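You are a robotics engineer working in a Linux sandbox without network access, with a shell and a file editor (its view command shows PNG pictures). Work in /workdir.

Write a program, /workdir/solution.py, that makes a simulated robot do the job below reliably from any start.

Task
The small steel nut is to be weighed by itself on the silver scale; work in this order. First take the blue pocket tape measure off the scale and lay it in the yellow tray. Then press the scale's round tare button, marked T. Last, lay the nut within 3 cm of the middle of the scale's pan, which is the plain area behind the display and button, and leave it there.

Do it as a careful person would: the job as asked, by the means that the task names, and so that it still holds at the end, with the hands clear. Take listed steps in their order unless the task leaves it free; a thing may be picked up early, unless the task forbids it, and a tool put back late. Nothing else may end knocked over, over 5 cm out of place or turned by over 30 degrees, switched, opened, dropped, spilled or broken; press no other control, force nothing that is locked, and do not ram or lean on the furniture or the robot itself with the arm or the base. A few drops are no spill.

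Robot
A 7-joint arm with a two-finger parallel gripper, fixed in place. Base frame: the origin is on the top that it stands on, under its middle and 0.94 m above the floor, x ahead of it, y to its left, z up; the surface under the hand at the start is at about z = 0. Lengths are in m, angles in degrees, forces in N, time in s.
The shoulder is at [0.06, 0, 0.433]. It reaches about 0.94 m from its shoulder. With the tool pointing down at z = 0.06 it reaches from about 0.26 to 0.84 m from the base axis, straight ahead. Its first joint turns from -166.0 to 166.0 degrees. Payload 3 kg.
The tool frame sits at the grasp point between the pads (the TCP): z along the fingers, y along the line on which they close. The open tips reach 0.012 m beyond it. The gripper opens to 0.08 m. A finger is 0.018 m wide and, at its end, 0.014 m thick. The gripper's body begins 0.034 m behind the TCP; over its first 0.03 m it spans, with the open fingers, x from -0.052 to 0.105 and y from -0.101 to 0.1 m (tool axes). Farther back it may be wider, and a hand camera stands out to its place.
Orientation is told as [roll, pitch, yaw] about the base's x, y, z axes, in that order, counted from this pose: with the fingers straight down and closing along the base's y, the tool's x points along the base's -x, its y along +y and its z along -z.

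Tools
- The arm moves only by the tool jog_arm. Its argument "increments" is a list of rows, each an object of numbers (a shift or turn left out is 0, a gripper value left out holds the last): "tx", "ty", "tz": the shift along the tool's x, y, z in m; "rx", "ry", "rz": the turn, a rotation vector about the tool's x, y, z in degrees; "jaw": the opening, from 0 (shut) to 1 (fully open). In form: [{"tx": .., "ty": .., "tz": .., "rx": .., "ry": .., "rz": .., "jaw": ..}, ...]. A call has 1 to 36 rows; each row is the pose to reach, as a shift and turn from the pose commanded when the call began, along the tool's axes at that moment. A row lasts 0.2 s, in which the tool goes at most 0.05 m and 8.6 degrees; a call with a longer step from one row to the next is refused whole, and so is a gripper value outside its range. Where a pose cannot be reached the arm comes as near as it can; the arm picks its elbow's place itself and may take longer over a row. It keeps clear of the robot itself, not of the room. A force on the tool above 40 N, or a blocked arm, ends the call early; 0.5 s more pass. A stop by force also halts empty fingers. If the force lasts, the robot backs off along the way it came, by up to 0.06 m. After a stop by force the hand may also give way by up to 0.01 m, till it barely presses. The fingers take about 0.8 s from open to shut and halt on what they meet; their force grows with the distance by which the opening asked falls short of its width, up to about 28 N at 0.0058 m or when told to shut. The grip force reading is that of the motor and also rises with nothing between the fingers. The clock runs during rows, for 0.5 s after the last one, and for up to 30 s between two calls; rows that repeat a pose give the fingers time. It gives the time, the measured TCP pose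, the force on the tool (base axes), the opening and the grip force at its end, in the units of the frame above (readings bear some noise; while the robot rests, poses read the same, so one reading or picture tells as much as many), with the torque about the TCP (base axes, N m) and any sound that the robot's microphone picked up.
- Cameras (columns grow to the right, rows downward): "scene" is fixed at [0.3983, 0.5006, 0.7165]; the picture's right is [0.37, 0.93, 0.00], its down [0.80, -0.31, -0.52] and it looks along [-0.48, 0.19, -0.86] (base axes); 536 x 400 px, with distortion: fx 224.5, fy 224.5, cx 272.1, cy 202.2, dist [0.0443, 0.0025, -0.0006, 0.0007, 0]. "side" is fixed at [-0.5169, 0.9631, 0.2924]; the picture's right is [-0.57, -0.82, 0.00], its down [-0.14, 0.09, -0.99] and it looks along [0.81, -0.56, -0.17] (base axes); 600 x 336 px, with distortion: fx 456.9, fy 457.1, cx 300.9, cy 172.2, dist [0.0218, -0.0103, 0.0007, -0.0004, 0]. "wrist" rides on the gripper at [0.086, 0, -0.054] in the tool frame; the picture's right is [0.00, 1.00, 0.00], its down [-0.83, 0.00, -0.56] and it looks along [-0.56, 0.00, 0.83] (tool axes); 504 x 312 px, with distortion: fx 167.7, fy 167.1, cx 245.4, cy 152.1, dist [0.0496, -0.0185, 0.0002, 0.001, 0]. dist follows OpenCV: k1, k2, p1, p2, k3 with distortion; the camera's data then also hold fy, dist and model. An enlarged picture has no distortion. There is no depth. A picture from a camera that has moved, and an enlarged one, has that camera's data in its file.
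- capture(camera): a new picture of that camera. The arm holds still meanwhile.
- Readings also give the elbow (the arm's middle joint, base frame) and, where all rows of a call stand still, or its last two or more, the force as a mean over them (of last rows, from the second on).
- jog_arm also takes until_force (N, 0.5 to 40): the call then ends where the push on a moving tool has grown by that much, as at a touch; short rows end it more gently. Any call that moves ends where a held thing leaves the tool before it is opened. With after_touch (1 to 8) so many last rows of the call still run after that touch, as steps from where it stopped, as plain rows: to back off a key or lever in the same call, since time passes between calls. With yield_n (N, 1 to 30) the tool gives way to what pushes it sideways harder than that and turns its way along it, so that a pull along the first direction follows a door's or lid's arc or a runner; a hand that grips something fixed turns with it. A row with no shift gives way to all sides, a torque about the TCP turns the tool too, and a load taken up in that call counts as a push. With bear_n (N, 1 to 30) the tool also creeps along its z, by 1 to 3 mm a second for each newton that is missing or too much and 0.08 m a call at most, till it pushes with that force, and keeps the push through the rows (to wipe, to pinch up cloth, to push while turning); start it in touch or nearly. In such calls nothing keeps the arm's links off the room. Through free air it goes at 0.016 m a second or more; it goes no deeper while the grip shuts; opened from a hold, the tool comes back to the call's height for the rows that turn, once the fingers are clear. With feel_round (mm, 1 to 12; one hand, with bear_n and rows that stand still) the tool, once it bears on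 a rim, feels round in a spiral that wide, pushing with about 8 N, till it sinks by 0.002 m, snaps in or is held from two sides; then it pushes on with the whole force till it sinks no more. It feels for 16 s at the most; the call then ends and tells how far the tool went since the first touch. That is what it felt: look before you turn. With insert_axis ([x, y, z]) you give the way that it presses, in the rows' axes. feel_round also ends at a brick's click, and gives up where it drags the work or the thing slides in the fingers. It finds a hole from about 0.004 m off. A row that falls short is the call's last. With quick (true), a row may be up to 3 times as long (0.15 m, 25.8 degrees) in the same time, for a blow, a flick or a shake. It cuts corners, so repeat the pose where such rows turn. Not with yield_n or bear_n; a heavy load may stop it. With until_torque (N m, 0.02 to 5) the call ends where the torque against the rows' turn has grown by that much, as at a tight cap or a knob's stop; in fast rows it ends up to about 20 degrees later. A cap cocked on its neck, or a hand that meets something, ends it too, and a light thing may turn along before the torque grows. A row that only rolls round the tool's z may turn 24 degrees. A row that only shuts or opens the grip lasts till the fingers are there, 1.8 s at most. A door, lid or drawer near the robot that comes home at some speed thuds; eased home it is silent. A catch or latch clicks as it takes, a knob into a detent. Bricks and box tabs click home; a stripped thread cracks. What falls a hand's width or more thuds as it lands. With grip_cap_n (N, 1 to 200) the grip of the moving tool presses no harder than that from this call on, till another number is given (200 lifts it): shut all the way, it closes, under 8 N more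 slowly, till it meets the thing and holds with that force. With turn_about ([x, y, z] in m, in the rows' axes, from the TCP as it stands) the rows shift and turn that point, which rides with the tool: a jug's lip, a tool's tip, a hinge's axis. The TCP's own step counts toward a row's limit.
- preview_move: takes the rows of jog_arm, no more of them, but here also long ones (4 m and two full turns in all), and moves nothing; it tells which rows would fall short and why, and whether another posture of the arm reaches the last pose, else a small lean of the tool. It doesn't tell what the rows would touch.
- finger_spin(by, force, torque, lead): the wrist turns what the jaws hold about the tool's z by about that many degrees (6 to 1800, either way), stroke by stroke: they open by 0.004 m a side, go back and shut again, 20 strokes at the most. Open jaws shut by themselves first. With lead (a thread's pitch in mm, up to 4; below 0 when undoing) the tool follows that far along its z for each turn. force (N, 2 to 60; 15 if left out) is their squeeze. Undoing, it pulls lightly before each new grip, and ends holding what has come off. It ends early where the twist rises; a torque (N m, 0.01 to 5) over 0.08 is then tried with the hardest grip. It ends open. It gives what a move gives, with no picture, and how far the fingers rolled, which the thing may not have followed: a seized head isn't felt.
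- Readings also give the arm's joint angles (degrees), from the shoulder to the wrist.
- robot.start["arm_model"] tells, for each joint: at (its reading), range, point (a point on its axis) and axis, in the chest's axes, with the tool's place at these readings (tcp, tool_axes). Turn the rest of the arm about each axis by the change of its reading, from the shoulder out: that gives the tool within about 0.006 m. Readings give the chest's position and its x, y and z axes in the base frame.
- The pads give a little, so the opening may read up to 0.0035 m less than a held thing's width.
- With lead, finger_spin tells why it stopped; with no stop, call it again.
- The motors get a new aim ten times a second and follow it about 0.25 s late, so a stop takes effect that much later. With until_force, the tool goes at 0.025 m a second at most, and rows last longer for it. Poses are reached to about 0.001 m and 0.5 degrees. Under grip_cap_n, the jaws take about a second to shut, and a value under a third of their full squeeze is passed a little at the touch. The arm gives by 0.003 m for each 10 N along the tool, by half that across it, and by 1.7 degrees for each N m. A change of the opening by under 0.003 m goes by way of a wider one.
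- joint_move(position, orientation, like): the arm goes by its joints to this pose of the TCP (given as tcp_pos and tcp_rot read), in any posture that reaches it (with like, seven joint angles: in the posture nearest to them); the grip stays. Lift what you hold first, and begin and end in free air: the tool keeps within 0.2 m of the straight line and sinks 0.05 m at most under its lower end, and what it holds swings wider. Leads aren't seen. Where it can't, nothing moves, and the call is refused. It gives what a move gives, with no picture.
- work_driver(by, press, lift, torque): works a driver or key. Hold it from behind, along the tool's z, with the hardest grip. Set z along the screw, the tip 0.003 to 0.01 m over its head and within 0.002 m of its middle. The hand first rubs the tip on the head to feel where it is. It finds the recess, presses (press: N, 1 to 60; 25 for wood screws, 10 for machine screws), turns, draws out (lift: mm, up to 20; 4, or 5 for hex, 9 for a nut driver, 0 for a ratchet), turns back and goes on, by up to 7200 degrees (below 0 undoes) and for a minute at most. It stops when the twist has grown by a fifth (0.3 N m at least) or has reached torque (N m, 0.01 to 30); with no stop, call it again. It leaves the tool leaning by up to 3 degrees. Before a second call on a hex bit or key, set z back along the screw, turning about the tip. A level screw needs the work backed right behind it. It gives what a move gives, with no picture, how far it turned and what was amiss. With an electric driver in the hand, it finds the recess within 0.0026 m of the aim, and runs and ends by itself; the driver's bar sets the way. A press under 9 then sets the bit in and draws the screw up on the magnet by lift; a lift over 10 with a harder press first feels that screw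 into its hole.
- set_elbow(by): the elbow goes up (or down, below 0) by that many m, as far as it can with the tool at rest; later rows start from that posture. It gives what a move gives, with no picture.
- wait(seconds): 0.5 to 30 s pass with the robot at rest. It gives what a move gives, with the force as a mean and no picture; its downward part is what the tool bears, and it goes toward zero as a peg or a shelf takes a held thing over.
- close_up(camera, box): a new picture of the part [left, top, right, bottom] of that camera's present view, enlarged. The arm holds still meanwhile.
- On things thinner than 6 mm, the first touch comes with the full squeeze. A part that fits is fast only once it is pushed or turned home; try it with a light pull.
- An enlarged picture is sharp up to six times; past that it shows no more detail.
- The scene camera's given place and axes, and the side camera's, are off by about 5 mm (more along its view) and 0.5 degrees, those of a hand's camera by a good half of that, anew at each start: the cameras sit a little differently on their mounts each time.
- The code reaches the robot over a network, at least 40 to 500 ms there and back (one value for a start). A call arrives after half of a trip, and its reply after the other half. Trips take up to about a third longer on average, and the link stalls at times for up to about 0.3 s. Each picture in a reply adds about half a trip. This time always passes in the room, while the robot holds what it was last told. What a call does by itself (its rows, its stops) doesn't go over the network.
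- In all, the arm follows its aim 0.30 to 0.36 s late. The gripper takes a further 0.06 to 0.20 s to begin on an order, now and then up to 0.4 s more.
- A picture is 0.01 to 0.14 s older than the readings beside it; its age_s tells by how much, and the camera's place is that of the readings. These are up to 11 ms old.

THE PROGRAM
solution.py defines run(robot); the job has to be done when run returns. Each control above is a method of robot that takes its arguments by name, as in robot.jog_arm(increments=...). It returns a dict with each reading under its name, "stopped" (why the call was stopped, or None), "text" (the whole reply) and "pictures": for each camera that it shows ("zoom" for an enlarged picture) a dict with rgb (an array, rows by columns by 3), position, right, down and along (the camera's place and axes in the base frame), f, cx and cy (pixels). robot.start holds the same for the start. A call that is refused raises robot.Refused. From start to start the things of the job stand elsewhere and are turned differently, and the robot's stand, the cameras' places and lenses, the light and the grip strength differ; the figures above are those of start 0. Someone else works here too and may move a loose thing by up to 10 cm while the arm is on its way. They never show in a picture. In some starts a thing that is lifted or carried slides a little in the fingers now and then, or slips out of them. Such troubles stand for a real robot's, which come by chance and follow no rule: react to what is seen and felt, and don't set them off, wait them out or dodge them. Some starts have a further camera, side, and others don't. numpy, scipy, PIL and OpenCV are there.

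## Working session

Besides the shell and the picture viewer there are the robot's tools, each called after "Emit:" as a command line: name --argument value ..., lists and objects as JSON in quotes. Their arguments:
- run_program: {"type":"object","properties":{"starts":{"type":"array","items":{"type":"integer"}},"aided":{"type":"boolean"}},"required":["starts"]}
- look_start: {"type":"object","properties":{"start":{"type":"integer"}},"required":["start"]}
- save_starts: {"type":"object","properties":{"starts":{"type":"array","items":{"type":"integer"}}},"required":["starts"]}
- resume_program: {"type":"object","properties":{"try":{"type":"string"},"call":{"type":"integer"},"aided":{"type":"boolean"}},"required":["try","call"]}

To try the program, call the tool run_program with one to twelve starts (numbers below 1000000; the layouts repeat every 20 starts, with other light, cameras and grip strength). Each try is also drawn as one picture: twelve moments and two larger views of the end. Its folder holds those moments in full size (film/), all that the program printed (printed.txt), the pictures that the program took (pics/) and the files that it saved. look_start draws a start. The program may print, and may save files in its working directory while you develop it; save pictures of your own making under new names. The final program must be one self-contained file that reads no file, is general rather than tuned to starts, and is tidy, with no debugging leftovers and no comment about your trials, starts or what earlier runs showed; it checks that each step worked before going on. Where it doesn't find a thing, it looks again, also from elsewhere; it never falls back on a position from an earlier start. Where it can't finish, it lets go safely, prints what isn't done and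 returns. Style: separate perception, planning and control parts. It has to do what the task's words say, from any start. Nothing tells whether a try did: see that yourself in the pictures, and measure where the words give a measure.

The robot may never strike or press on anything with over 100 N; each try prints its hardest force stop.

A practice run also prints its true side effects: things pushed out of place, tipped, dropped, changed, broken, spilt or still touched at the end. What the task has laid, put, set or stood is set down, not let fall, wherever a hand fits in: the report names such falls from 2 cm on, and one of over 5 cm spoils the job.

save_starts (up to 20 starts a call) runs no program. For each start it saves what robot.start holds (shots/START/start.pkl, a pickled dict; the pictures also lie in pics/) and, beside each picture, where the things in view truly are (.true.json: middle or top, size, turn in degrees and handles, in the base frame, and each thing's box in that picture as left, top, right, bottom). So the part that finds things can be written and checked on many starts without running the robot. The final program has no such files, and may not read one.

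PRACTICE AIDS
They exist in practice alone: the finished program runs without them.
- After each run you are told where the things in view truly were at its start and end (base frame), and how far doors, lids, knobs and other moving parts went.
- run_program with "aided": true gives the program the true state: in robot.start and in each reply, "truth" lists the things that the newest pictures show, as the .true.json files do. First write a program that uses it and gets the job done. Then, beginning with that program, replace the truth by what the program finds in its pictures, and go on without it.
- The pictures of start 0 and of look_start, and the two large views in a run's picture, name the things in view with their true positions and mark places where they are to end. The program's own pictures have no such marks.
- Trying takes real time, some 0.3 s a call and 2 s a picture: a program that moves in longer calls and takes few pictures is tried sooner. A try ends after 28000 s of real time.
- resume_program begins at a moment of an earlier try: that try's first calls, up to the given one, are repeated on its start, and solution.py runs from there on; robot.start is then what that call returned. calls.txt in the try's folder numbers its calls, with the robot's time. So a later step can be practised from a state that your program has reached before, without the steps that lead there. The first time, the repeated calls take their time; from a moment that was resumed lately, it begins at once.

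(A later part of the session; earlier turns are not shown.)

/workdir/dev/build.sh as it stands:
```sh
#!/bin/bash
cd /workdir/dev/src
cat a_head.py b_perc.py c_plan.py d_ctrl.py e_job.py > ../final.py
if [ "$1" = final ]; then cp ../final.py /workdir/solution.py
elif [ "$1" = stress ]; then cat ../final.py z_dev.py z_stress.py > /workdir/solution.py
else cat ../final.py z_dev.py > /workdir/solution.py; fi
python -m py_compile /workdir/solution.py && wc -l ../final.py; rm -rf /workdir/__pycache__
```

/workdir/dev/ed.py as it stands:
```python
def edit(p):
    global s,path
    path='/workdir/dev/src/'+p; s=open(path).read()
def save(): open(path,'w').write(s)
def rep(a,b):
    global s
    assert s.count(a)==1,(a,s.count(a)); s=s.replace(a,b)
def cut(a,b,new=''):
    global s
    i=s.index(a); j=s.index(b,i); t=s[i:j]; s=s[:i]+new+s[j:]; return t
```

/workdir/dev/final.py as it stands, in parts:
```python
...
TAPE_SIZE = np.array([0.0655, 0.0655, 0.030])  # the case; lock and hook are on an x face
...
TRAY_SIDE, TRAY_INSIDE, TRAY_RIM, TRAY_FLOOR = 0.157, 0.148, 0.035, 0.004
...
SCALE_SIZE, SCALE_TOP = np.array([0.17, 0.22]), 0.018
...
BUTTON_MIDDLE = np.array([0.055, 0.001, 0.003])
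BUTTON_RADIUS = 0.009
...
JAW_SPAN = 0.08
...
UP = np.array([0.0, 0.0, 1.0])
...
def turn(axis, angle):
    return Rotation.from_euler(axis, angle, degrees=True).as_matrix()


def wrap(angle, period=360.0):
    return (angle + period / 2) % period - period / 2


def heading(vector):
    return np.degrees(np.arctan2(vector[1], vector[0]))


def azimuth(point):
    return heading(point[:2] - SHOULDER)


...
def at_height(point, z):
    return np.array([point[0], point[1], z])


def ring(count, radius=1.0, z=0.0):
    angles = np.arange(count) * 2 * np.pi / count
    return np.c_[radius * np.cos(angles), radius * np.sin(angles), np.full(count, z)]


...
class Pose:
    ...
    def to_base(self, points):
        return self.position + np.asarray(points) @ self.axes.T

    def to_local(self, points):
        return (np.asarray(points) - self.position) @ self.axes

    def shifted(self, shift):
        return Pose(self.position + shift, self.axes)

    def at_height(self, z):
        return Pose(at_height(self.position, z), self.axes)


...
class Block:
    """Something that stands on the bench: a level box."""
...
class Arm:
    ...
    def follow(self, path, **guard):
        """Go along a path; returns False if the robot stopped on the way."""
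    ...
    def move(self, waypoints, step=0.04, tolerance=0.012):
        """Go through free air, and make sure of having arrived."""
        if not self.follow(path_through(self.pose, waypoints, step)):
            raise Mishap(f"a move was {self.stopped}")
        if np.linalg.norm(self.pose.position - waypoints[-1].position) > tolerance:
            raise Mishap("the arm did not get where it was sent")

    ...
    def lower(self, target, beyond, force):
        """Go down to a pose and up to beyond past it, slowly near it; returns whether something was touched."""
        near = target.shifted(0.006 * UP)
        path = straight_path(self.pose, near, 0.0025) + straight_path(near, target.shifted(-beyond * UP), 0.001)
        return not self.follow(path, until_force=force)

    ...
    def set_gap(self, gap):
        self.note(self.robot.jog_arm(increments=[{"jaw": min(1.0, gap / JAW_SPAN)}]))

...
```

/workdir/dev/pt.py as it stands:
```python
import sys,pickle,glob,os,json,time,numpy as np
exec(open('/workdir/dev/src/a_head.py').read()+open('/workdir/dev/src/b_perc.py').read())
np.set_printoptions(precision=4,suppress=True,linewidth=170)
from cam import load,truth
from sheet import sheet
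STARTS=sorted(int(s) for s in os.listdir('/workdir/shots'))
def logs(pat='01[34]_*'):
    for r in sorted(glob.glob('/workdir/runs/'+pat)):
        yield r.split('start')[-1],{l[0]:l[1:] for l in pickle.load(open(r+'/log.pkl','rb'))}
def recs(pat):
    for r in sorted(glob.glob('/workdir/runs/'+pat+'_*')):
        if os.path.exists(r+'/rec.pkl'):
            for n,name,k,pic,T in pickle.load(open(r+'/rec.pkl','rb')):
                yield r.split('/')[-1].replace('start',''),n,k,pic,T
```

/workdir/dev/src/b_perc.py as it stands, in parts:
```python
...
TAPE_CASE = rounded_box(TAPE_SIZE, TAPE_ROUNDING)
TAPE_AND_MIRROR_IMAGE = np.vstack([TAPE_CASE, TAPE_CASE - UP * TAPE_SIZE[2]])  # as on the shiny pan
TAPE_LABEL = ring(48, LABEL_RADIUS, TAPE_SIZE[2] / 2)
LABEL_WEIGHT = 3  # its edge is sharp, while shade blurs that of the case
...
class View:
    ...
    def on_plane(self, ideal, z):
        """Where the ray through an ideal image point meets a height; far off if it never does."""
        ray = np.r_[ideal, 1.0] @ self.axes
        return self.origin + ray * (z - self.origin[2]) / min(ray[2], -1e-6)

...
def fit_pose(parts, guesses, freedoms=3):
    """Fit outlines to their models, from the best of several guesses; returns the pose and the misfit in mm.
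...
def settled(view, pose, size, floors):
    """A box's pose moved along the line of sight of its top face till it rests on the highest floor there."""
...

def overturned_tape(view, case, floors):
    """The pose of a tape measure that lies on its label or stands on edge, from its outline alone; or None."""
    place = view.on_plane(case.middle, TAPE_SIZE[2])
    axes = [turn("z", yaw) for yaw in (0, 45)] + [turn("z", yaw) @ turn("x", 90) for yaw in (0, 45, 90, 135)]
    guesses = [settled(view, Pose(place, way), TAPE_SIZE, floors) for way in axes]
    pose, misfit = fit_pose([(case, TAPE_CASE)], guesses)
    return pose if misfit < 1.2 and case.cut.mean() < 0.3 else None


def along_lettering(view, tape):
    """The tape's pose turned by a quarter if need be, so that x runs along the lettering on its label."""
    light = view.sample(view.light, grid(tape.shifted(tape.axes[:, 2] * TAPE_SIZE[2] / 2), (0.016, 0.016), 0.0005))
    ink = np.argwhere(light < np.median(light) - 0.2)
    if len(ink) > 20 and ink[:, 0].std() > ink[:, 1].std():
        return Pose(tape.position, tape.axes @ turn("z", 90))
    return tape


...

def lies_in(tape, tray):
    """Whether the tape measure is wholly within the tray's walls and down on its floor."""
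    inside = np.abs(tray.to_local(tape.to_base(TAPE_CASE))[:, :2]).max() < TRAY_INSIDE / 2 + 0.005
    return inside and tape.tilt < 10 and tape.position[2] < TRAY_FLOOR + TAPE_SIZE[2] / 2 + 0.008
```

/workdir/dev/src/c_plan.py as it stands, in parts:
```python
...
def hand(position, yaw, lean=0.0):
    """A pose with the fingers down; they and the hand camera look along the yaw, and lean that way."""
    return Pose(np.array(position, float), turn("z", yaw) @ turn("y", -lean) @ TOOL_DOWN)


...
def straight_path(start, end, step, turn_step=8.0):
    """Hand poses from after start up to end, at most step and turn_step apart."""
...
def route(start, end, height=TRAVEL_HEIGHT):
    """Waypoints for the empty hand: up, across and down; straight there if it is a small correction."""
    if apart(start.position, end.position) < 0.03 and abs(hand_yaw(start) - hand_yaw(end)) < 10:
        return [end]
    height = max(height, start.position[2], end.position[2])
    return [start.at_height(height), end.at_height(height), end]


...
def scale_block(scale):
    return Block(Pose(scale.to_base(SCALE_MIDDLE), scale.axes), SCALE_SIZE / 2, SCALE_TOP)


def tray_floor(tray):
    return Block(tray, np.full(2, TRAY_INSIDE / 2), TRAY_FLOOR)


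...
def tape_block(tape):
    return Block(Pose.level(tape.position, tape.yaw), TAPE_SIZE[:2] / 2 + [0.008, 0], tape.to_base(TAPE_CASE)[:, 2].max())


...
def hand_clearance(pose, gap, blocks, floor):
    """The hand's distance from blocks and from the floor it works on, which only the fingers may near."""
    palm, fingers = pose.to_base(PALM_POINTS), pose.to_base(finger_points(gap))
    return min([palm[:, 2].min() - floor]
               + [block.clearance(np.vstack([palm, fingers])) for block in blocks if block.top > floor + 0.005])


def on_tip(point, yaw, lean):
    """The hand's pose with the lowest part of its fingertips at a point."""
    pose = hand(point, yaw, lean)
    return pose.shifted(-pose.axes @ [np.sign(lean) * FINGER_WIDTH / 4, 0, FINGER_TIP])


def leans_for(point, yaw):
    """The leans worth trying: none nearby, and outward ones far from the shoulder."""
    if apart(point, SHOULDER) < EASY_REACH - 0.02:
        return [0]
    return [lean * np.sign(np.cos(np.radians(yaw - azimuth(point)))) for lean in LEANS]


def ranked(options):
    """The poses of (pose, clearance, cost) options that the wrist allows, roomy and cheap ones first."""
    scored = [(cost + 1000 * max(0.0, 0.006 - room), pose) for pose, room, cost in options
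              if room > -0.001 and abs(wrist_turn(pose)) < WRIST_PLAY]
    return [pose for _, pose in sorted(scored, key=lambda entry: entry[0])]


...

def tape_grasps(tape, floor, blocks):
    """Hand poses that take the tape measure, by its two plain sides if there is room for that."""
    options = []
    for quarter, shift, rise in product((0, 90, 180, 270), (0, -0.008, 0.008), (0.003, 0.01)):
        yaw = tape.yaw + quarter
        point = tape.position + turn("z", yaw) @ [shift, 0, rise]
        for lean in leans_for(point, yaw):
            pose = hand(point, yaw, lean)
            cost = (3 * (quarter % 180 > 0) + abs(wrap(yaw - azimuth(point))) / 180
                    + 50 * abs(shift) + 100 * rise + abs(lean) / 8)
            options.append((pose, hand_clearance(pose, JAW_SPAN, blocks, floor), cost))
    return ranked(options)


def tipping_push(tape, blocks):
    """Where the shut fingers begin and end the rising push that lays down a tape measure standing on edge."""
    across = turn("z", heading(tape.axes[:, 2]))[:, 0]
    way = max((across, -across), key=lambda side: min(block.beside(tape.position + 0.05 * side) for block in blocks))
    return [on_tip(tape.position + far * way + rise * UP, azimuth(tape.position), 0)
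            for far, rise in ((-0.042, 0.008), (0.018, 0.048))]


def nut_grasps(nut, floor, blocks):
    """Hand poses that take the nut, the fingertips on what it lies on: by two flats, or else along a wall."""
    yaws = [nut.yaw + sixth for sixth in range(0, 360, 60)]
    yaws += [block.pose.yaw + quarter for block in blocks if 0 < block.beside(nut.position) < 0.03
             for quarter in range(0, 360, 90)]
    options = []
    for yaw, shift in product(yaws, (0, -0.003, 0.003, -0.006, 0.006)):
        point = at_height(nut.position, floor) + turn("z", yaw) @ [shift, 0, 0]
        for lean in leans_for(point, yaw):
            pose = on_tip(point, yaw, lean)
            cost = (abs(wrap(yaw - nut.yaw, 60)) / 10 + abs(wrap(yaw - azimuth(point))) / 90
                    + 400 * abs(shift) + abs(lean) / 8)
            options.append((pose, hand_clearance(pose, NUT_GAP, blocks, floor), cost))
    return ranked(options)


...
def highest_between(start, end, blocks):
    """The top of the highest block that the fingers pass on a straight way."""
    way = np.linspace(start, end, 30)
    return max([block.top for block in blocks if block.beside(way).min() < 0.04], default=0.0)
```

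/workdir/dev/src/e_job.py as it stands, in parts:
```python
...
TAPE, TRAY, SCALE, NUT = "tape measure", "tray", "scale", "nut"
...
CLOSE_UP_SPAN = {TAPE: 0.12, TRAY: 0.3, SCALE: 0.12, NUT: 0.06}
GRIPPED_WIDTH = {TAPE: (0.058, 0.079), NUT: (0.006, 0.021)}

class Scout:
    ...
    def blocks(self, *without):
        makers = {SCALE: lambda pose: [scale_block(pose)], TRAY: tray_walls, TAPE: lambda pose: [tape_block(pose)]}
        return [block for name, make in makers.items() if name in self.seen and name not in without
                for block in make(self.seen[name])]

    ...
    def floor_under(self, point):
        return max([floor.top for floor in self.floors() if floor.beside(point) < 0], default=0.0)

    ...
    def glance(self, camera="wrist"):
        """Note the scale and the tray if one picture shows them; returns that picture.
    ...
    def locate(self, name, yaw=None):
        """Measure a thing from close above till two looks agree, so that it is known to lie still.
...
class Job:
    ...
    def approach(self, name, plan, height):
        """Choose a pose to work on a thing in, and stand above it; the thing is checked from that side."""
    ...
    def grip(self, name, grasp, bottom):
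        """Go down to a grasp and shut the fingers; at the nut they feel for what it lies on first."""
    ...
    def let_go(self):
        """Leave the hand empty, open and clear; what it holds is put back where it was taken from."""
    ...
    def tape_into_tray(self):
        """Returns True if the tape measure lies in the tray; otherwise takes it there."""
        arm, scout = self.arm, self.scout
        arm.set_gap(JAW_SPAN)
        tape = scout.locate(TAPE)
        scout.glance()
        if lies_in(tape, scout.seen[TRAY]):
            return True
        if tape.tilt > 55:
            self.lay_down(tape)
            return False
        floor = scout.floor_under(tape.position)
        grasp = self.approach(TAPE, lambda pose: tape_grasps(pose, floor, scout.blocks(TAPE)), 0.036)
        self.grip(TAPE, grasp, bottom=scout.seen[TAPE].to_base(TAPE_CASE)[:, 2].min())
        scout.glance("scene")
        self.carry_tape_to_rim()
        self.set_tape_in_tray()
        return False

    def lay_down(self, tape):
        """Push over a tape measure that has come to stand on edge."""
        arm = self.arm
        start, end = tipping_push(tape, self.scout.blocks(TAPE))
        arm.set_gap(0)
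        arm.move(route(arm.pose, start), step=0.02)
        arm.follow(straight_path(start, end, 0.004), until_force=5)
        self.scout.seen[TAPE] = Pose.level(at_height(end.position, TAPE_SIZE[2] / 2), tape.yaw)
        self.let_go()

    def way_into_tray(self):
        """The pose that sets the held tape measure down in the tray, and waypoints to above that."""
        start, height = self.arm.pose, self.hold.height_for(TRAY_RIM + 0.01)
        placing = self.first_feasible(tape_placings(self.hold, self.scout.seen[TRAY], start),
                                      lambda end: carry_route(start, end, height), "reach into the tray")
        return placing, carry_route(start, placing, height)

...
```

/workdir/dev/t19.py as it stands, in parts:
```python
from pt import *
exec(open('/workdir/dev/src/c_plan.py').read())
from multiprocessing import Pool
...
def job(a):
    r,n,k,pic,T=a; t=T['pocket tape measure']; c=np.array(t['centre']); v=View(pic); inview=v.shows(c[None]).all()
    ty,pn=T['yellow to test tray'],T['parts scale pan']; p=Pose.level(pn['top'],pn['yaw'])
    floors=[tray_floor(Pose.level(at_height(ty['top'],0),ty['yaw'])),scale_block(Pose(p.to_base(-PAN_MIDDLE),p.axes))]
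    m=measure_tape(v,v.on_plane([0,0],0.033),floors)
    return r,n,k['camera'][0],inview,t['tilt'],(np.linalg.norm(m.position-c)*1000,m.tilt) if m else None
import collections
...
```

View /workdir/dev/v/show.png

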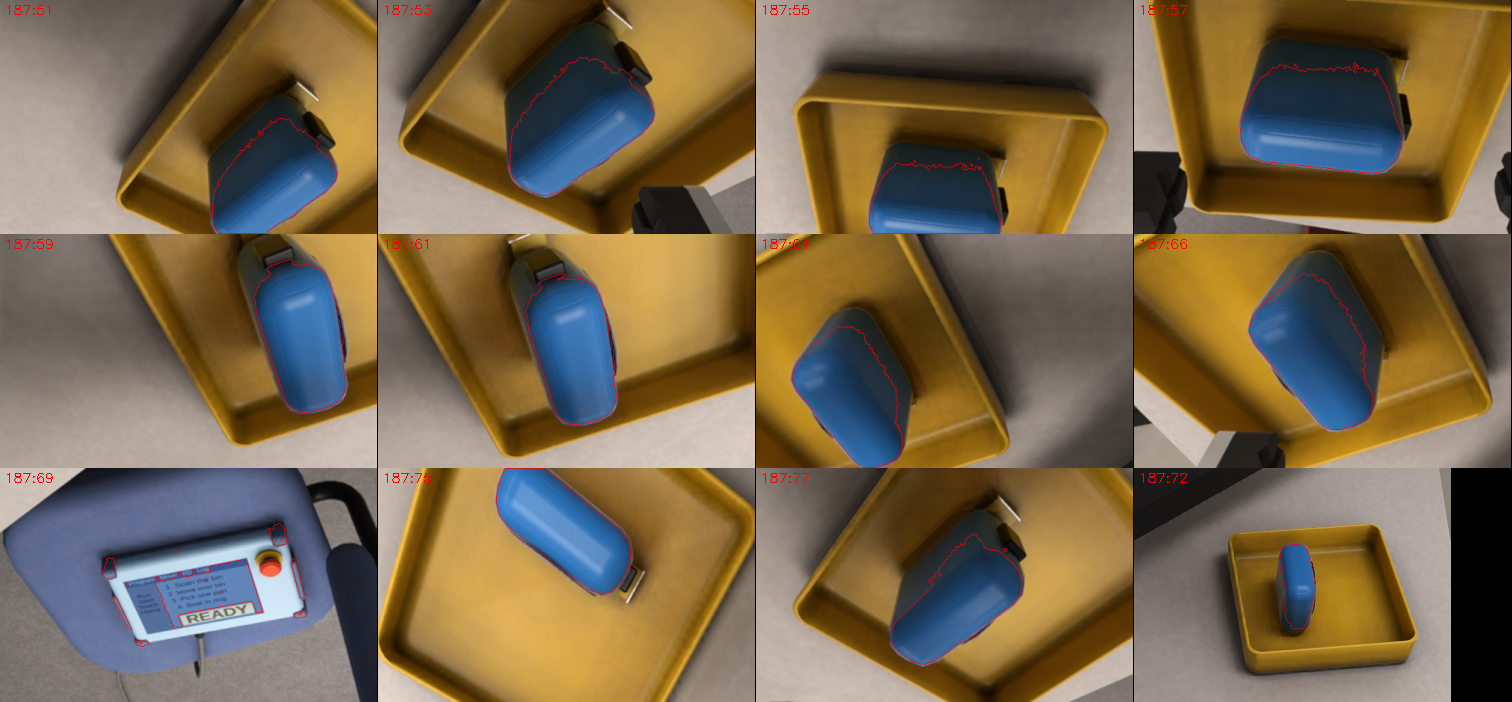

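```bash
cd /workdir/dev; cat > e34.py <<'EOF'
exec(open('ed.py').read())
edit('b_perc.py')
cut("def overturned_tape(","def along_lettering",'''def overturned_tape(view, case, floors):
    """The pose of a tape measure that lies on its label or stands on edge, from its outline alone; or None.

    Light from the tray takes the blue out of the lower part of one that stands.
    """
    def fit(axes, yaws, seen):
        place = view.on_plane(case.middle, TAPE_SIZE[2])
        guesses = [settled(view, Pose(place, turn("z", yaw) @ axes), TAPE_SIZE, floors) for yaw in yaws]
        return fit_pose([(case, seen, TAPE_CASE)], guesses)

    fits = fit(np.eye(3), (0, 45), TAPE_CASE), fit(turn("x", 90), (0, 45, 90, 135), TAPE_CASE * [1, 0.5, 1] + RAISE)
    pose, misfit = min(fits, key=lambda entry: entry[1])
    return pose if misfit < 1.0 and case.cut.mean() < 0.3 else None


'''.replace("TAPE_CASE * [1, 0.5, 1] + RAISE","TAPE_UPPER_HALF"))
rep('''TAPE_LABEL = ring(''','''TAPE_UPPER_HALF = np.maximum(TAPE_CASE, [-1, 0, -1])  # of one that stands on edge, y up
TAPE_LABEL = ring(''')
cut("def lies_in(","    inside = ",'''def lies_in(tape, tray):
    """Whether the tape measure is wholly within the tray's walls and down on its floor, not propped up."""
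''')
i=s.index("    inside = "); s=s[:i]+'''    case = tray.to_local(tape.to_base(TAPE_CASE))
    inside = np.abs(case[:, :2]).max() < TRAY_INSIDE / 2 + 0.005 and case[:, 2].min() < TRAY_FLOOR + 0.008
    return inside and not is_propped(tape)
'''
rep('''def lies_in(''','''def is_propped(tape):
    return 10 < tape.tilt < 80


def lies_in(''')
save()

edit('c_plan.py')
cut("def tape_grasps(","def nut_grasps(",'''def tape_grasps(tape, floor, blocks):
    """Hand poses that take the tape measure: by its two plain sides if possible, by its faces if it stands."""
    if tape.tilt < 55:
        facing, quarters, rises = tape.yaw, (0, 90, 180, 270), (0.003, 0.01)
    else:
        facing, quarters, rises = heading(tape.axes[:, 2]) + 90, (0, 180), (0.024,)
    options = []
    for quarter, shift, rise in product(quarters, (0, -0.008, 0.008), rises):
        yaw = facing + quarter
        point = tape.position + turn("z", yaw) @ [shift, 0, rise]
        for lean in leans_for(point, yaw):
            pose = hand(point, yaw, lean)
            cost = (3 * (quarter % 180 > 0) + abs(wrap(yaw - azimuth(point))) / 180
                    + 50 * abs(shift) + 100 * rise + abs(lean) / 8)
            options.append((pose, hand_clearance(pose, JAW_SPAN, blocks, floor), cost))
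    return ranked(options)


def push_off_prop(tape, blocks):
    """Where the shut fingers begin and end the push that slides the tape measure off what props it up."""
    downhill = turn("z", heading(tape.axes[:, 2] * tape.axes[2, 2]))[:, 0]
    ends = [tape.position - far * downhill for far in (0.07, 0.012)]
    height = highest_between(*ends, blocks) + 0.007
    return [on_tip(at_height(end, height), azimuth(end), 0) for end in ends]


''')
save()

edit('e_job.py')
rep("TAPE: (0.058, 0.079)","TAPE: (0.025, 0.079)")
cut("        if tape.tilt > 55:","        scout.glance(\"scene\")\n        self.carry_tape_to_rim",'''        floor = scout.floor_under(tape.position)
        try:
            grasp = self.approach(TAPE, lambda pose: tape_grasps(pose, floor, scout.blocks(TAPE)), 0.036)
            self.grip(TAPE, grasp, bottom=scout.seen[TAPE].to_base(TAPE_CASE)[:, 2].min())
        except Mishap:
            if is_propped(tape):
                self.push_tape_flat()
            raise
''')
cut("    def lay_down(","    def way_into_tray",'''    def push_tape_flat(self):
        arm = self.arm
        self.let_go()
        if is_propped(tape := self.scout.locate(TAPE)):
            start, end = push_off_prop(tape, self.scout.blocks(TAPE))
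            arm.set_gap(0)
            arm.move([*route(arm.pose, start)[:-1], start.shifted(0.03 * UP)])
            if not arm.lower(start, beyond=0.0, force=3):
                arm.follow(straight_path(start, end, 0.004), until_force=5)

''')
save()
EOF
python e34.py && ./build.sh stress; sed -i 's/(np.linalg.norm(m.position-c)\*1000,m.tilt)/(np.linalg.norm(m.position-c)*1000,m.tilt)/' t19.py; timeout 570 python t19.py 020 021 022 023
```

```text
1319 ../final.py
BAD 022_start182 43 w True 71 [11. 90.]
('020_start174', 0) 0 1
('021_start177', 90) 6 6
('021_start179', 90) 7 7
('021_start180', 23) 4 5
('021_start182', 33) 18 30
('021_start183', 25) 4 5
('022_start177', 0) 16 16
('022_start179', 90) 9 9
('022_start180', 23) 4 5
('022_start182', 71) 7 34
('023_start179', 90) 11 11
('023_start182', 90) 13 13
('023_start187', 90) 23 25
('023_start188', 0) 0 2
('023_start188', 28) 4 4
('023_start189', 27) 8 8
('023_start189', 26) 2 2
('023_start190', 23) 4 5
```

```bash
cd /workdir/dev; timeout 570 python t19.py 017 018 019
```

```text
BAD /017_start11 2 s True 0 [16.  0.]
BAD 018_start159 2 s True 0 [35.  0.]
('/017_start11', 0) 1 1
('s/018_start1', 0) 0 1
('s/018_start1', 17) 4 4
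('/018_start14', 0) 1 1
('018_start159', 0) 6 6
('s/018_start5', 0) 0 1
```

Emit:
run_program --starts '[179,182,187,189,191,192,193,194]' --aided true

```text
start 179: the program ran to its end; ended at 203 s after 133 calls; force stops 0; side effects: none; picture: runs/024_start179/film.png
truly, at the start (base frame, m): pocket tape measure middle [0.717, 0.193, 0.034], turned 180.0 degrees; yellow to test tray top [0.318, 0.289, 0.002], turned 11.0 degrees; parts scale tare button middle [0.665, 0.296, 0.019], slid to -0.0 (shut 0.0, open 0.002); nut middle [0.58, 0.3, 0.004], turned 180.0 degrees; parts scale pan top [0.72, 0.192, 0.018], turned 180.0 degrees; yellow tray middle [0.318, 0.289, 0.018], turned 11.0 degrees
truly, at the end (base frame, m): pocket tape measure middle [0.314, 0.285, 0.02], turned -180.0 degrees; yellow to test tray top [0.318, 0.289, 0.002], turned 11.0 degrees; parts scale tare button middle [0.665, 0.296, 0.019], slid to -0.0 (shut 0.0, open 0.002); nut middle [0.721, 0.191, 0.022], turned 16.0 degrees; parts scale pan top [0.72, 0.192, 0.018], turned 180.0 degrees; yellow tray middle [0.318, 0.289, 0.018], turned 11.0 degrees; work glove middle [0.572, 0.036, 0.011]
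truly, parts that move: parts scale tare button slides from 0 (shut) to 2 (open) mm: -0 at the start, -0 to 2 on the way, -0 at the end; laptop lid turns from 0 (shut) to 125 (open) degrees: 96 at the start, 96 to 96 on the way, 96 at the end
  57.2 Trying again to lay the tape measure in the tray: the tape measure slipped out of the fingers.
 149.1 Trying again to lay the nut on the middle of the pan: the nut slipped out of the fingers.
 196.0 Done: the tape measure is in the tray, the scale is tared, and the nut lies on its pan.
 202.6 calls 133 pics 44 previews 11 real 252 cpu 8

start 182: the program ran to its end; ended at 250 s after 160 calls; force stops 0; side effects: none; picture: runs/024_start182/film.png
truly, at the start (base frame, m): pocket tape measure middle [0.441, 0.643, 0.034], turned -135.0 degrees; yellow to test tray top [0.156, 0.557, 0.002], turned 130.0 degrees; parts scale tare button middle [0.331, 0.68, 0.019], slid to -0.0 (shut 0.0, open 0.002); nut middle [0.269, 0.622, 0.004], turned -135.0 degrees; parts scale pan top [0.444, 0.645, 0.018], turned -135.0 degrees; yellow tray middle [0.156, 0.557, 0.018], turned 130.0 degrees; work glove middle [0.449, 0.43, 0.011]; parts scale middle [0.431, 0.658, 0.009], turned -135.0 degrees
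truly, at the end (base frame, m): pocket tape measure middle [0.158, 0.553, 0.043], turned 76.0 degrees; yellow to test tray top [0.156, 0.556, 0.002], turned 130.0 degrees; parts scale tare button middle [0.331, 0.68, 0.019], slid to -0.0 (shut 0.0, open 0.002); nut middle [0.442, 0.645, 0.022], turned -121.0 degrees; parts scale pan top [0.444, 0.645, 0.018], turned -135.0 degrees; yellow tray middle [0.156, 0.556, 0.018], turned 130.0 degrees; parts scale middle [0.431, 0.658, 0.009], turned -135.0 degrees; work glove middle [0.449, 0.43, 0.011]; pull-out desk tray middle [0.432, 0.572, -0.099], slid to 0.0 (shut 0.0, open 0.25)
truly, parts that move: parts scale tare button slides from 0 (shut) to 2 (open) mm: -0 at the start, -0 to 2 on the way, -0 at the end; pull-out desk tray slides from 0 (shut) to 250 (open) mm: 0 at the start, 0 to 0 on the way, 0 at the end; laptop lid turns from 0 (shut) to 125 (open) degrees: 96 at the start, 96 to 96 on the way, 96 at the end
  55.8 Trying again to lay the tape measure in the tray: the tape measure slipped out of the fingers.
 177.9 Trying again to lay the nut on the middle of the pan: the nut slipped out of the fingers.
 242.5 Done: the tape measure is in the tray, the scale is tared, and the nut lies on its pan.
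 249.5 calls 160 pics 60 previews 11 real 317 cpu 19

start 187: the program ran to its end; ended at 174 s after 138 calls; force stops 0; side effects: none; picture: runs/024_start187/film.png
truly, at the start (base frame, m): pocket tape measure middle [0.335, 0.608, 0.034], turned -135.0 degrees; yellow to test tray top [-0.006, 0.352, 0.002], turned -34.0 degrees; parts scale tare button middle [0.225, 0.644, 0.019], slid to -0.0 (shut 0.0, open 0.002); nut middle [0.163, 0.587, 0.004], turned -135.0 degrees; parts scale pan top [0.338, 0.61, 0.018], turned -135.0 degrees; yellow tray middle [-0.006, 0.352, 0.018], turned -34.0 degrees; parts scale middle [0.325, 0.622, 0.009], turned -135.0 degrees; work glove middle [0.343, 0.395, 0.011]
truly, at the end (base frame, m): pocket tape measure middle [0.027, 0.333, 0.037], turned -132.0 degrees; yellow to test tray top [-0.005, 0.352, 0.002], turned -34.0 degrees; parts scale tare button middle [0.225, 0.644, 0.019], slid to -0.0 (shut 0.0, open 0.002); nut middle [0.337, 0.609, 0.022], turned -175.0 degrees; parts scale pan top [0.338, 0.61, 0.018], turned -135.0 degrees; yellow tray middle [-0.005, 0.352, 0.018], turned -34.0 degrees; work glove middle [0.343, 0.395, 0.011]; paper towel roll middle [0.375, 0.169, 0.105], turned -135.0 degrees
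truly, parts that move: parts scale tare button slides from 0 (shut) to 2 (open) mm: -0 at the start, -0 to 2 on the way, -0 at the end; laptop lid turns from 0 (shut) to 125 (open) degrees: 96 at the start, 96 to 96 on the way, 96 at the end
  57.4 Trying again to lay the tape measure in the tray: the tape measure slipped out of the fingers.
 125.3 Trying again to lay the nut on the middle of the pan: the nut slipped out of the fingers.
 170.0 Done: the tape measure is in the tray, the scale is tared, and the nut lies on its pan.
 174.4 calls 138 pics 51 previews 10 real 233 cpu 9

start 189: the program ran to its end; ended at 249 s after 243 calls; force stops 0; side effects: none; picture: runs/024_start189/film.png
truly, at the start (base frame, m): pocket tape measure middle [0.405, 0.679, 0.034], turned -135.0 degrees; yellow to test tray top [0.115, 0.482, 0.002], turned 160.0 degrees; parts scale tare button middle [0.296, 0.715, 0.019], slid to -0.0 (shut 0.0, open 0.002); nut middle [0.233, 0.658, 0.004], turned -135.0 degrees; parts scale pan top [0.408, 0.68, 0.018], turned -135.0 degrees; yellow tray middle [0.115, 0.482, 0.018], turned 160.0 degrees
truly, at the end (base frame, m): pocket tape measure middle [0.15, 0.51, 0.02], turned 156.0 degrees; yellow to test tray top [0.116, 0.483, 0.002], turned 160.0 degrees; parts scale tare button middle [0.296, 0.715, 0.019], slid to -0.0 (shut 0.0, open 0.002); nut middle [0.294, 0.654, 0.008], turned 61.0 degrees; parts scale pan top [0.408, 0.68, 0.018], turned -135.0 degrees; yellow tray middle [0.116, 0.483, 0.018], turned 160.0 degrees; work glove middle [0.414, 0.465, 0.011]; paper towel roll middle [0.445, 0.24, 0.105], turned -135.0 degrees; parts scale middle [0.396, 0.693, 0.009], turned -135.0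 degrees
truly, parts that move: parts scale tare button slides from 0 (shut) to 2 (open) mm: -0 at the start, -0 to 2 on the way, -0 at the end; pull-out desk tray slides from 0 (shut) to 250 (open) mm: 0 at the start, 0 to 0 on the way, 0 at the end; laptop lid turns from 0 (shut) to 125 (open) degrees: 96 at the start, 96 to 96 on the way, 96 at the end; right monitor screen turns from -4 (shut) to 14 (open) degrees: 2.9 at the start, 2.9 to 2.9 on the way, 2.9 at the end
  70.2 Trying again to lay the tape measure in the tray: the tape measure slipped out of the fingers.
 133.9 Trying again to lay the nut on the middle of the pan: the nut slipped out of the fingers.
 236.0 Stopped: the nut is nowhere to be seen. Not done: lay the nut on the middle of the pan; check that the tape measure is still in the tray.
 248.6 calls 243 pics 143 previews 30 real 420 cpu 57

start 191: the program ran to its end; ended at 365 s after 232 calls; force stops 0; side effects: none; picture: runs/024_start191/film.png
truly, at the start (base frame, m): pocket tape measure middle [0.717, 0.193, 0.034], turned 180.0 degrees; yellow to test tray top [0.214, 0.297, 0.002], turned -26.0 degrees; parts scale tare button middle [0.665, 0.296, 0.019], slid to -0.0 (shut 0.0, open 0.002); nut middle [0.58, 0.3, 0.004], turned -180.0 degrees; parts scale pan top [0.72, 0.192, 0.018], turned 180.0 degrees; yellow tray middle [0.214, 0.297, 0.018], turned -26.0 degrees; parts scale middle [0.72, 0.21, 0.009], turned 180.0 degrees; work glove middle [0.572, 0.037, 0.011]; pull-out desk tray middle [0.66, 0.149, -0.099], slid to 0.0 (shut 0.0, open 0.25)
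truly, at the end (base frame, m): pocket tape measure middle [0.2, 0.304, 0.02], turned 155.0 degrees; yellow to test tray top [0.213, 0.299, 0.002], turned -26.0 degrees; parts scale tare button middle [0.665, 0.296, 0.019], slid to -0.0 (shut 0.0, open 0.002); nut middle [0.628, 0.261, 0.008], turned -105.0 degrees; parts scale pan top [0.72, 0.192, 0.018], turned 180.0 degrees; work glove middle [0.572, 0.037, 0.011]; paper towel roll middle [0.434, -0.146, 0.105], turned -180.0 degrees; parts scale middle [0.72, 0.21, 0.009], turned 180.0 degrees; yellow tray middle [0.213, 0.299, 0.018], turned -26.0 degrees
truly, parts that move: parts scale tare button slides from 0 (shut) to 2 (open) mm: -0 at the start, -0 to 2 on the way, -0 at the end; pull-out desk tray slides from 0 (shut) to 250 (open) mm: 0 at the start, 0 to 0 on the way, 0 at the end; laptop lid turns from 0 (shut) to 125 (open) degrees: 96 at the start, 96 to 96 on the way, 96 at the end
  72.3 Trying again to lay the tape measure in the tray: the tape measure slipped out of the fingers.
 196.1 Trying again to lay the nut on the middle of the pan: the nut slipped out of the fingers.
 343.9 Stopped: the nut is nowhere to be seen. Not done: lay the nut on the middle of the pan; check that the tape measure is still in the tray.
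 364.3 calls 232 pics 146 previews 12 real 508 cpu 56

start 192: the program ran to its end; ended at 221 s after 145 calls; force stops 0; side effects: none; picture: runs/024_start192/film.png
truly, at the start (base frame, m): pocket tape measure middle [0.405, 0.608, 0.034], turned -135.0 degrees; yellow to test tray top [0.073, 0.349, 0.002], turned 161.0 degrees; parts scale tare button middle [0.296, 0.644, 0.019], slid to -0.0 (shut 0.0, open 0.002); nut middle [0.233, 0.587, 0.004], turned -135.0 degrees; parts scale pan top [0.408, 0.61, 0.018], turned -135.0 degrees; paper towel roll middle [0.445, 0.169, 0.105], turned -135.0 degrees; work glove middle [0.414, 0.395, 0.011]; long cardboard box middle [0.612, 0.103, 0.068], turned -143.0 degrees; laptop lead middle [0.628, 0.286, 0.005]; right monitor screen middle [0.776, 0.057, 0.402], turned to 2.9 degrees (shut -4.0, open 14.0); laptop power supply middle [0.325, -0.014, 0.014], turned -135.0 degrees; parts scale middle [0.396, 0.622, 0.009], turned -135.0 degrees; right monitor middle [0.79, 0.038, 0.172], turned -142.0 degrees
truly, at the end (base frame, m): pocket tape measure middle [0.076, 0.344, 0.02], turned -114.0 degrees; yellow to test tray top [0.073, 0.346, 0.002], turned 160.0 degrees; parts scale tare button middle [0.296, 0.644, 0.019], slid to -0.0 (shut 0.0, open 0.002); nut middle [0.411, 0.612, 0.022], turned -120.0 degrees; parts scale pan top [0.408, 0.61, 0.018], turned -135.0 degrees; yellow tray middle [0.073, 0.346, 0.018], turned 160.0 degrees; work glove middle [0.414, 0.395, 0.011]; paper towel roll middle [0.445, 0.169, 0.105], turned -135.0 degrees
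truly, parts that move: parts scale tare button slides from 0 (shut) to 2 (open) mm: -0 at the start, -0 to 2 on the way, -0 at the end; right monitor screen turns from -4 (shut) to 14 (open) degrees: 2.9 at the start, 2.9 to 2.9 on the way, 2.9 at the end; laptop lid turns from 0 (shut) to 125 (open) degrees: 96 at the start, 96 to 96 on the way, 96 at the end
  64.4 Trying again to lay the tape measure in the tray: the tape measure slipped out of the fingers.
 161.9 Trying again to lay the nut on the middle of the pan: the nut slipped out of the fingers.
 214.3 Done: the tape measure is in the tray, the scale is tared, and the nut lies on its pan.
 221.0 calls 145 pics 50 previews 12 real 295 cpu 10

start 193: the program ran to its end; ended at 187 s after 140 calls; force stops 0; side effects: none; picture: runs/024_start193/film.png
truly, at the start (base frame, m): pocket tape measure middle [0.37, 0.643, 0.034], turned -135.0 degrees; yellow to test tray top [0.014, 0.354, 0.002], turned 0.0 degrees; parts scale tare button middle [0.261, 0.68, 0.019], slid to -0.0 (shut 0.0, open 0.002); nut middle [0.198, 0.622, 0.004], turned -135.0 degrees; parts scale pan top [0.373, 0.645, 0.018], turned -135.0 degrees; yellow tray middle [0.014, 0.354, 0.018], turned 0.0 degrees; parts scale middle [0.36, 0.658, 0.009], turned -135.0 degrees; work glove middle [0.378, 0.43, 0.011]
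truly, at the end (base frame, m): pocket tape measure middle [0.009, 0.348, 0.02], turned -135.0 degrees; yellow to test tray top [0.014, 0.354, 0.002], turned -1.0 degrees; parts scale tare button middle [0.261, 0.68, 0.019], slid to -0.0 (shut 0.0, open 0.002); nut middle [0.372, 0.637, 0.022], turned -177.0 degrees; parts scale pan top [0.373, 0.645, 0.018], turned -135.0 degrees; yellow tray middle [0.014, 0.354, 0.018], turned -1.0 degrees; work glove middle [0.378, 0.43, 0.011]; paper towel roll middle [0.41, 0.204, 0.105], turned -135.0 degrees
truly, parts that move: parts scale tare button slides from 0 (shut) to 2 (open) mm: -0 at the start, -0 to 2 on the way, -0 at the end; laptop lid turns from 0 (shut) to 125 (open) degrees: 96 at the start, 96 to 96 on the way, 96 at the end
  51.1 Trying again to lay the tape measure in the tray: the tape measure slipped out of the fingers.
 135.5 Trying again to lay the nut on the middle of the pan: the nut slipped out of the fingers.
 181.6 Done: the tape measure is in the tray, the scale is tared, and the nut lies on its pan.
 187.2 calls 140 pics 46 previews 11 real 256 cpu 7

start 194: the program ran to its end; ended at 228 s after 153 calls; force stops 0; side effects: none; picture: runs/024_start194/film.png
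truly, at the start (base frame, m): pocket tape measure middle [0.667, 0.193, 0.034], turned 180.0 degrees; yellow to test tray top [0.179, 0.277, 0.002], turned -73.0 degrees; parts scale tare button middle [0.615, 0.296, 0.019], slid to -0.0 (shut 0.0, open 0.002); nut middle [0.53, 0.3, 0.004], turned -180.0 degrees; parts scale pan top [0.67, 0.192, 0.018], turned 180.0 degrees; yellow tray middle [0.179, 0.277, 0.018], turned -73.0 degrees
truly, at the end (base frame, m): pocket tape measure middle [0.171, 0.278, 0.02], turned 180.0 degrees; yellow to test tray top [0.179, 0.277, 0.002], turned -73.0 degrees; parts scale tare button middle [0.615, 0.296, 0.019], slid to -0.0 (shut 0.0, open 0.002); nut middle [0.67, 0.188, 0.022], turned 76.0 degrees; parts scale pan top [0.67, 0.192, 0.018], turned 180.0 degrees; yellow tray middle [0.179, 0.277, 0.018], turned -73.0 degrees
truly, parts that move: parts scale tare button slides from 0 (shut) to 2 (open) mm: -0 at the start, -0 to 2 on the way, -0 at the end; pull-out desk tray slides from 0 (shut) to 250 (open) mm: 0 at the start, 0 to 0 on the way, 0 at the end; laptop lid turns from 0 (shut) to 125 (open) degrees: 96 at the start, 96 to 96 on the way, 96 at the end
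  74.9 Trying again to lay the tape measure in the tray: the tape measure slipped out of the fingers.
 174.1 Trying again to lay the nut on the middle of the pan: the nut slipped out of the fingers.
 221.3 Done: the tape measure is in the tray, the scale is tared, and the nut lies on its pan.
 228.2 calls 153 pics 53 previews 13 real 283 cpu 10
```

```bash
cd /workdir/dev; cat > e35.py <<'EOF'
exec(open('ed.py').read())
edit('c_plan.py')
rep('''def tray_floor(''','''def button_block(scale):
    """The space round the tare button, which the fingers keep out of unless they are to press it."""
    return Block(Pose(scale.to_base(BUTTON_MIDDLE), scale.axes), np.full(2, BUTTON_RADIUS), SCALE_TOP + 0.006)


def tray_floor(''')
save()
edit('e_job.py')
rep('''        makers = {SCALE: lambda pose: [scale_block(pose)], TRAY: tray_walls, TAPE: lambda pose: [tape_block(pose)]}
''','''        makers = {SCALE: lambda pose: [scale_block(pose), button_block(pose)], TRAY: tray_walls,
                  TAPE: lambda pose: [tape_block(pose)]}
''')
save()
EOF
python e35.py && ./build.sh
```

```text
1325 ../final.py
```

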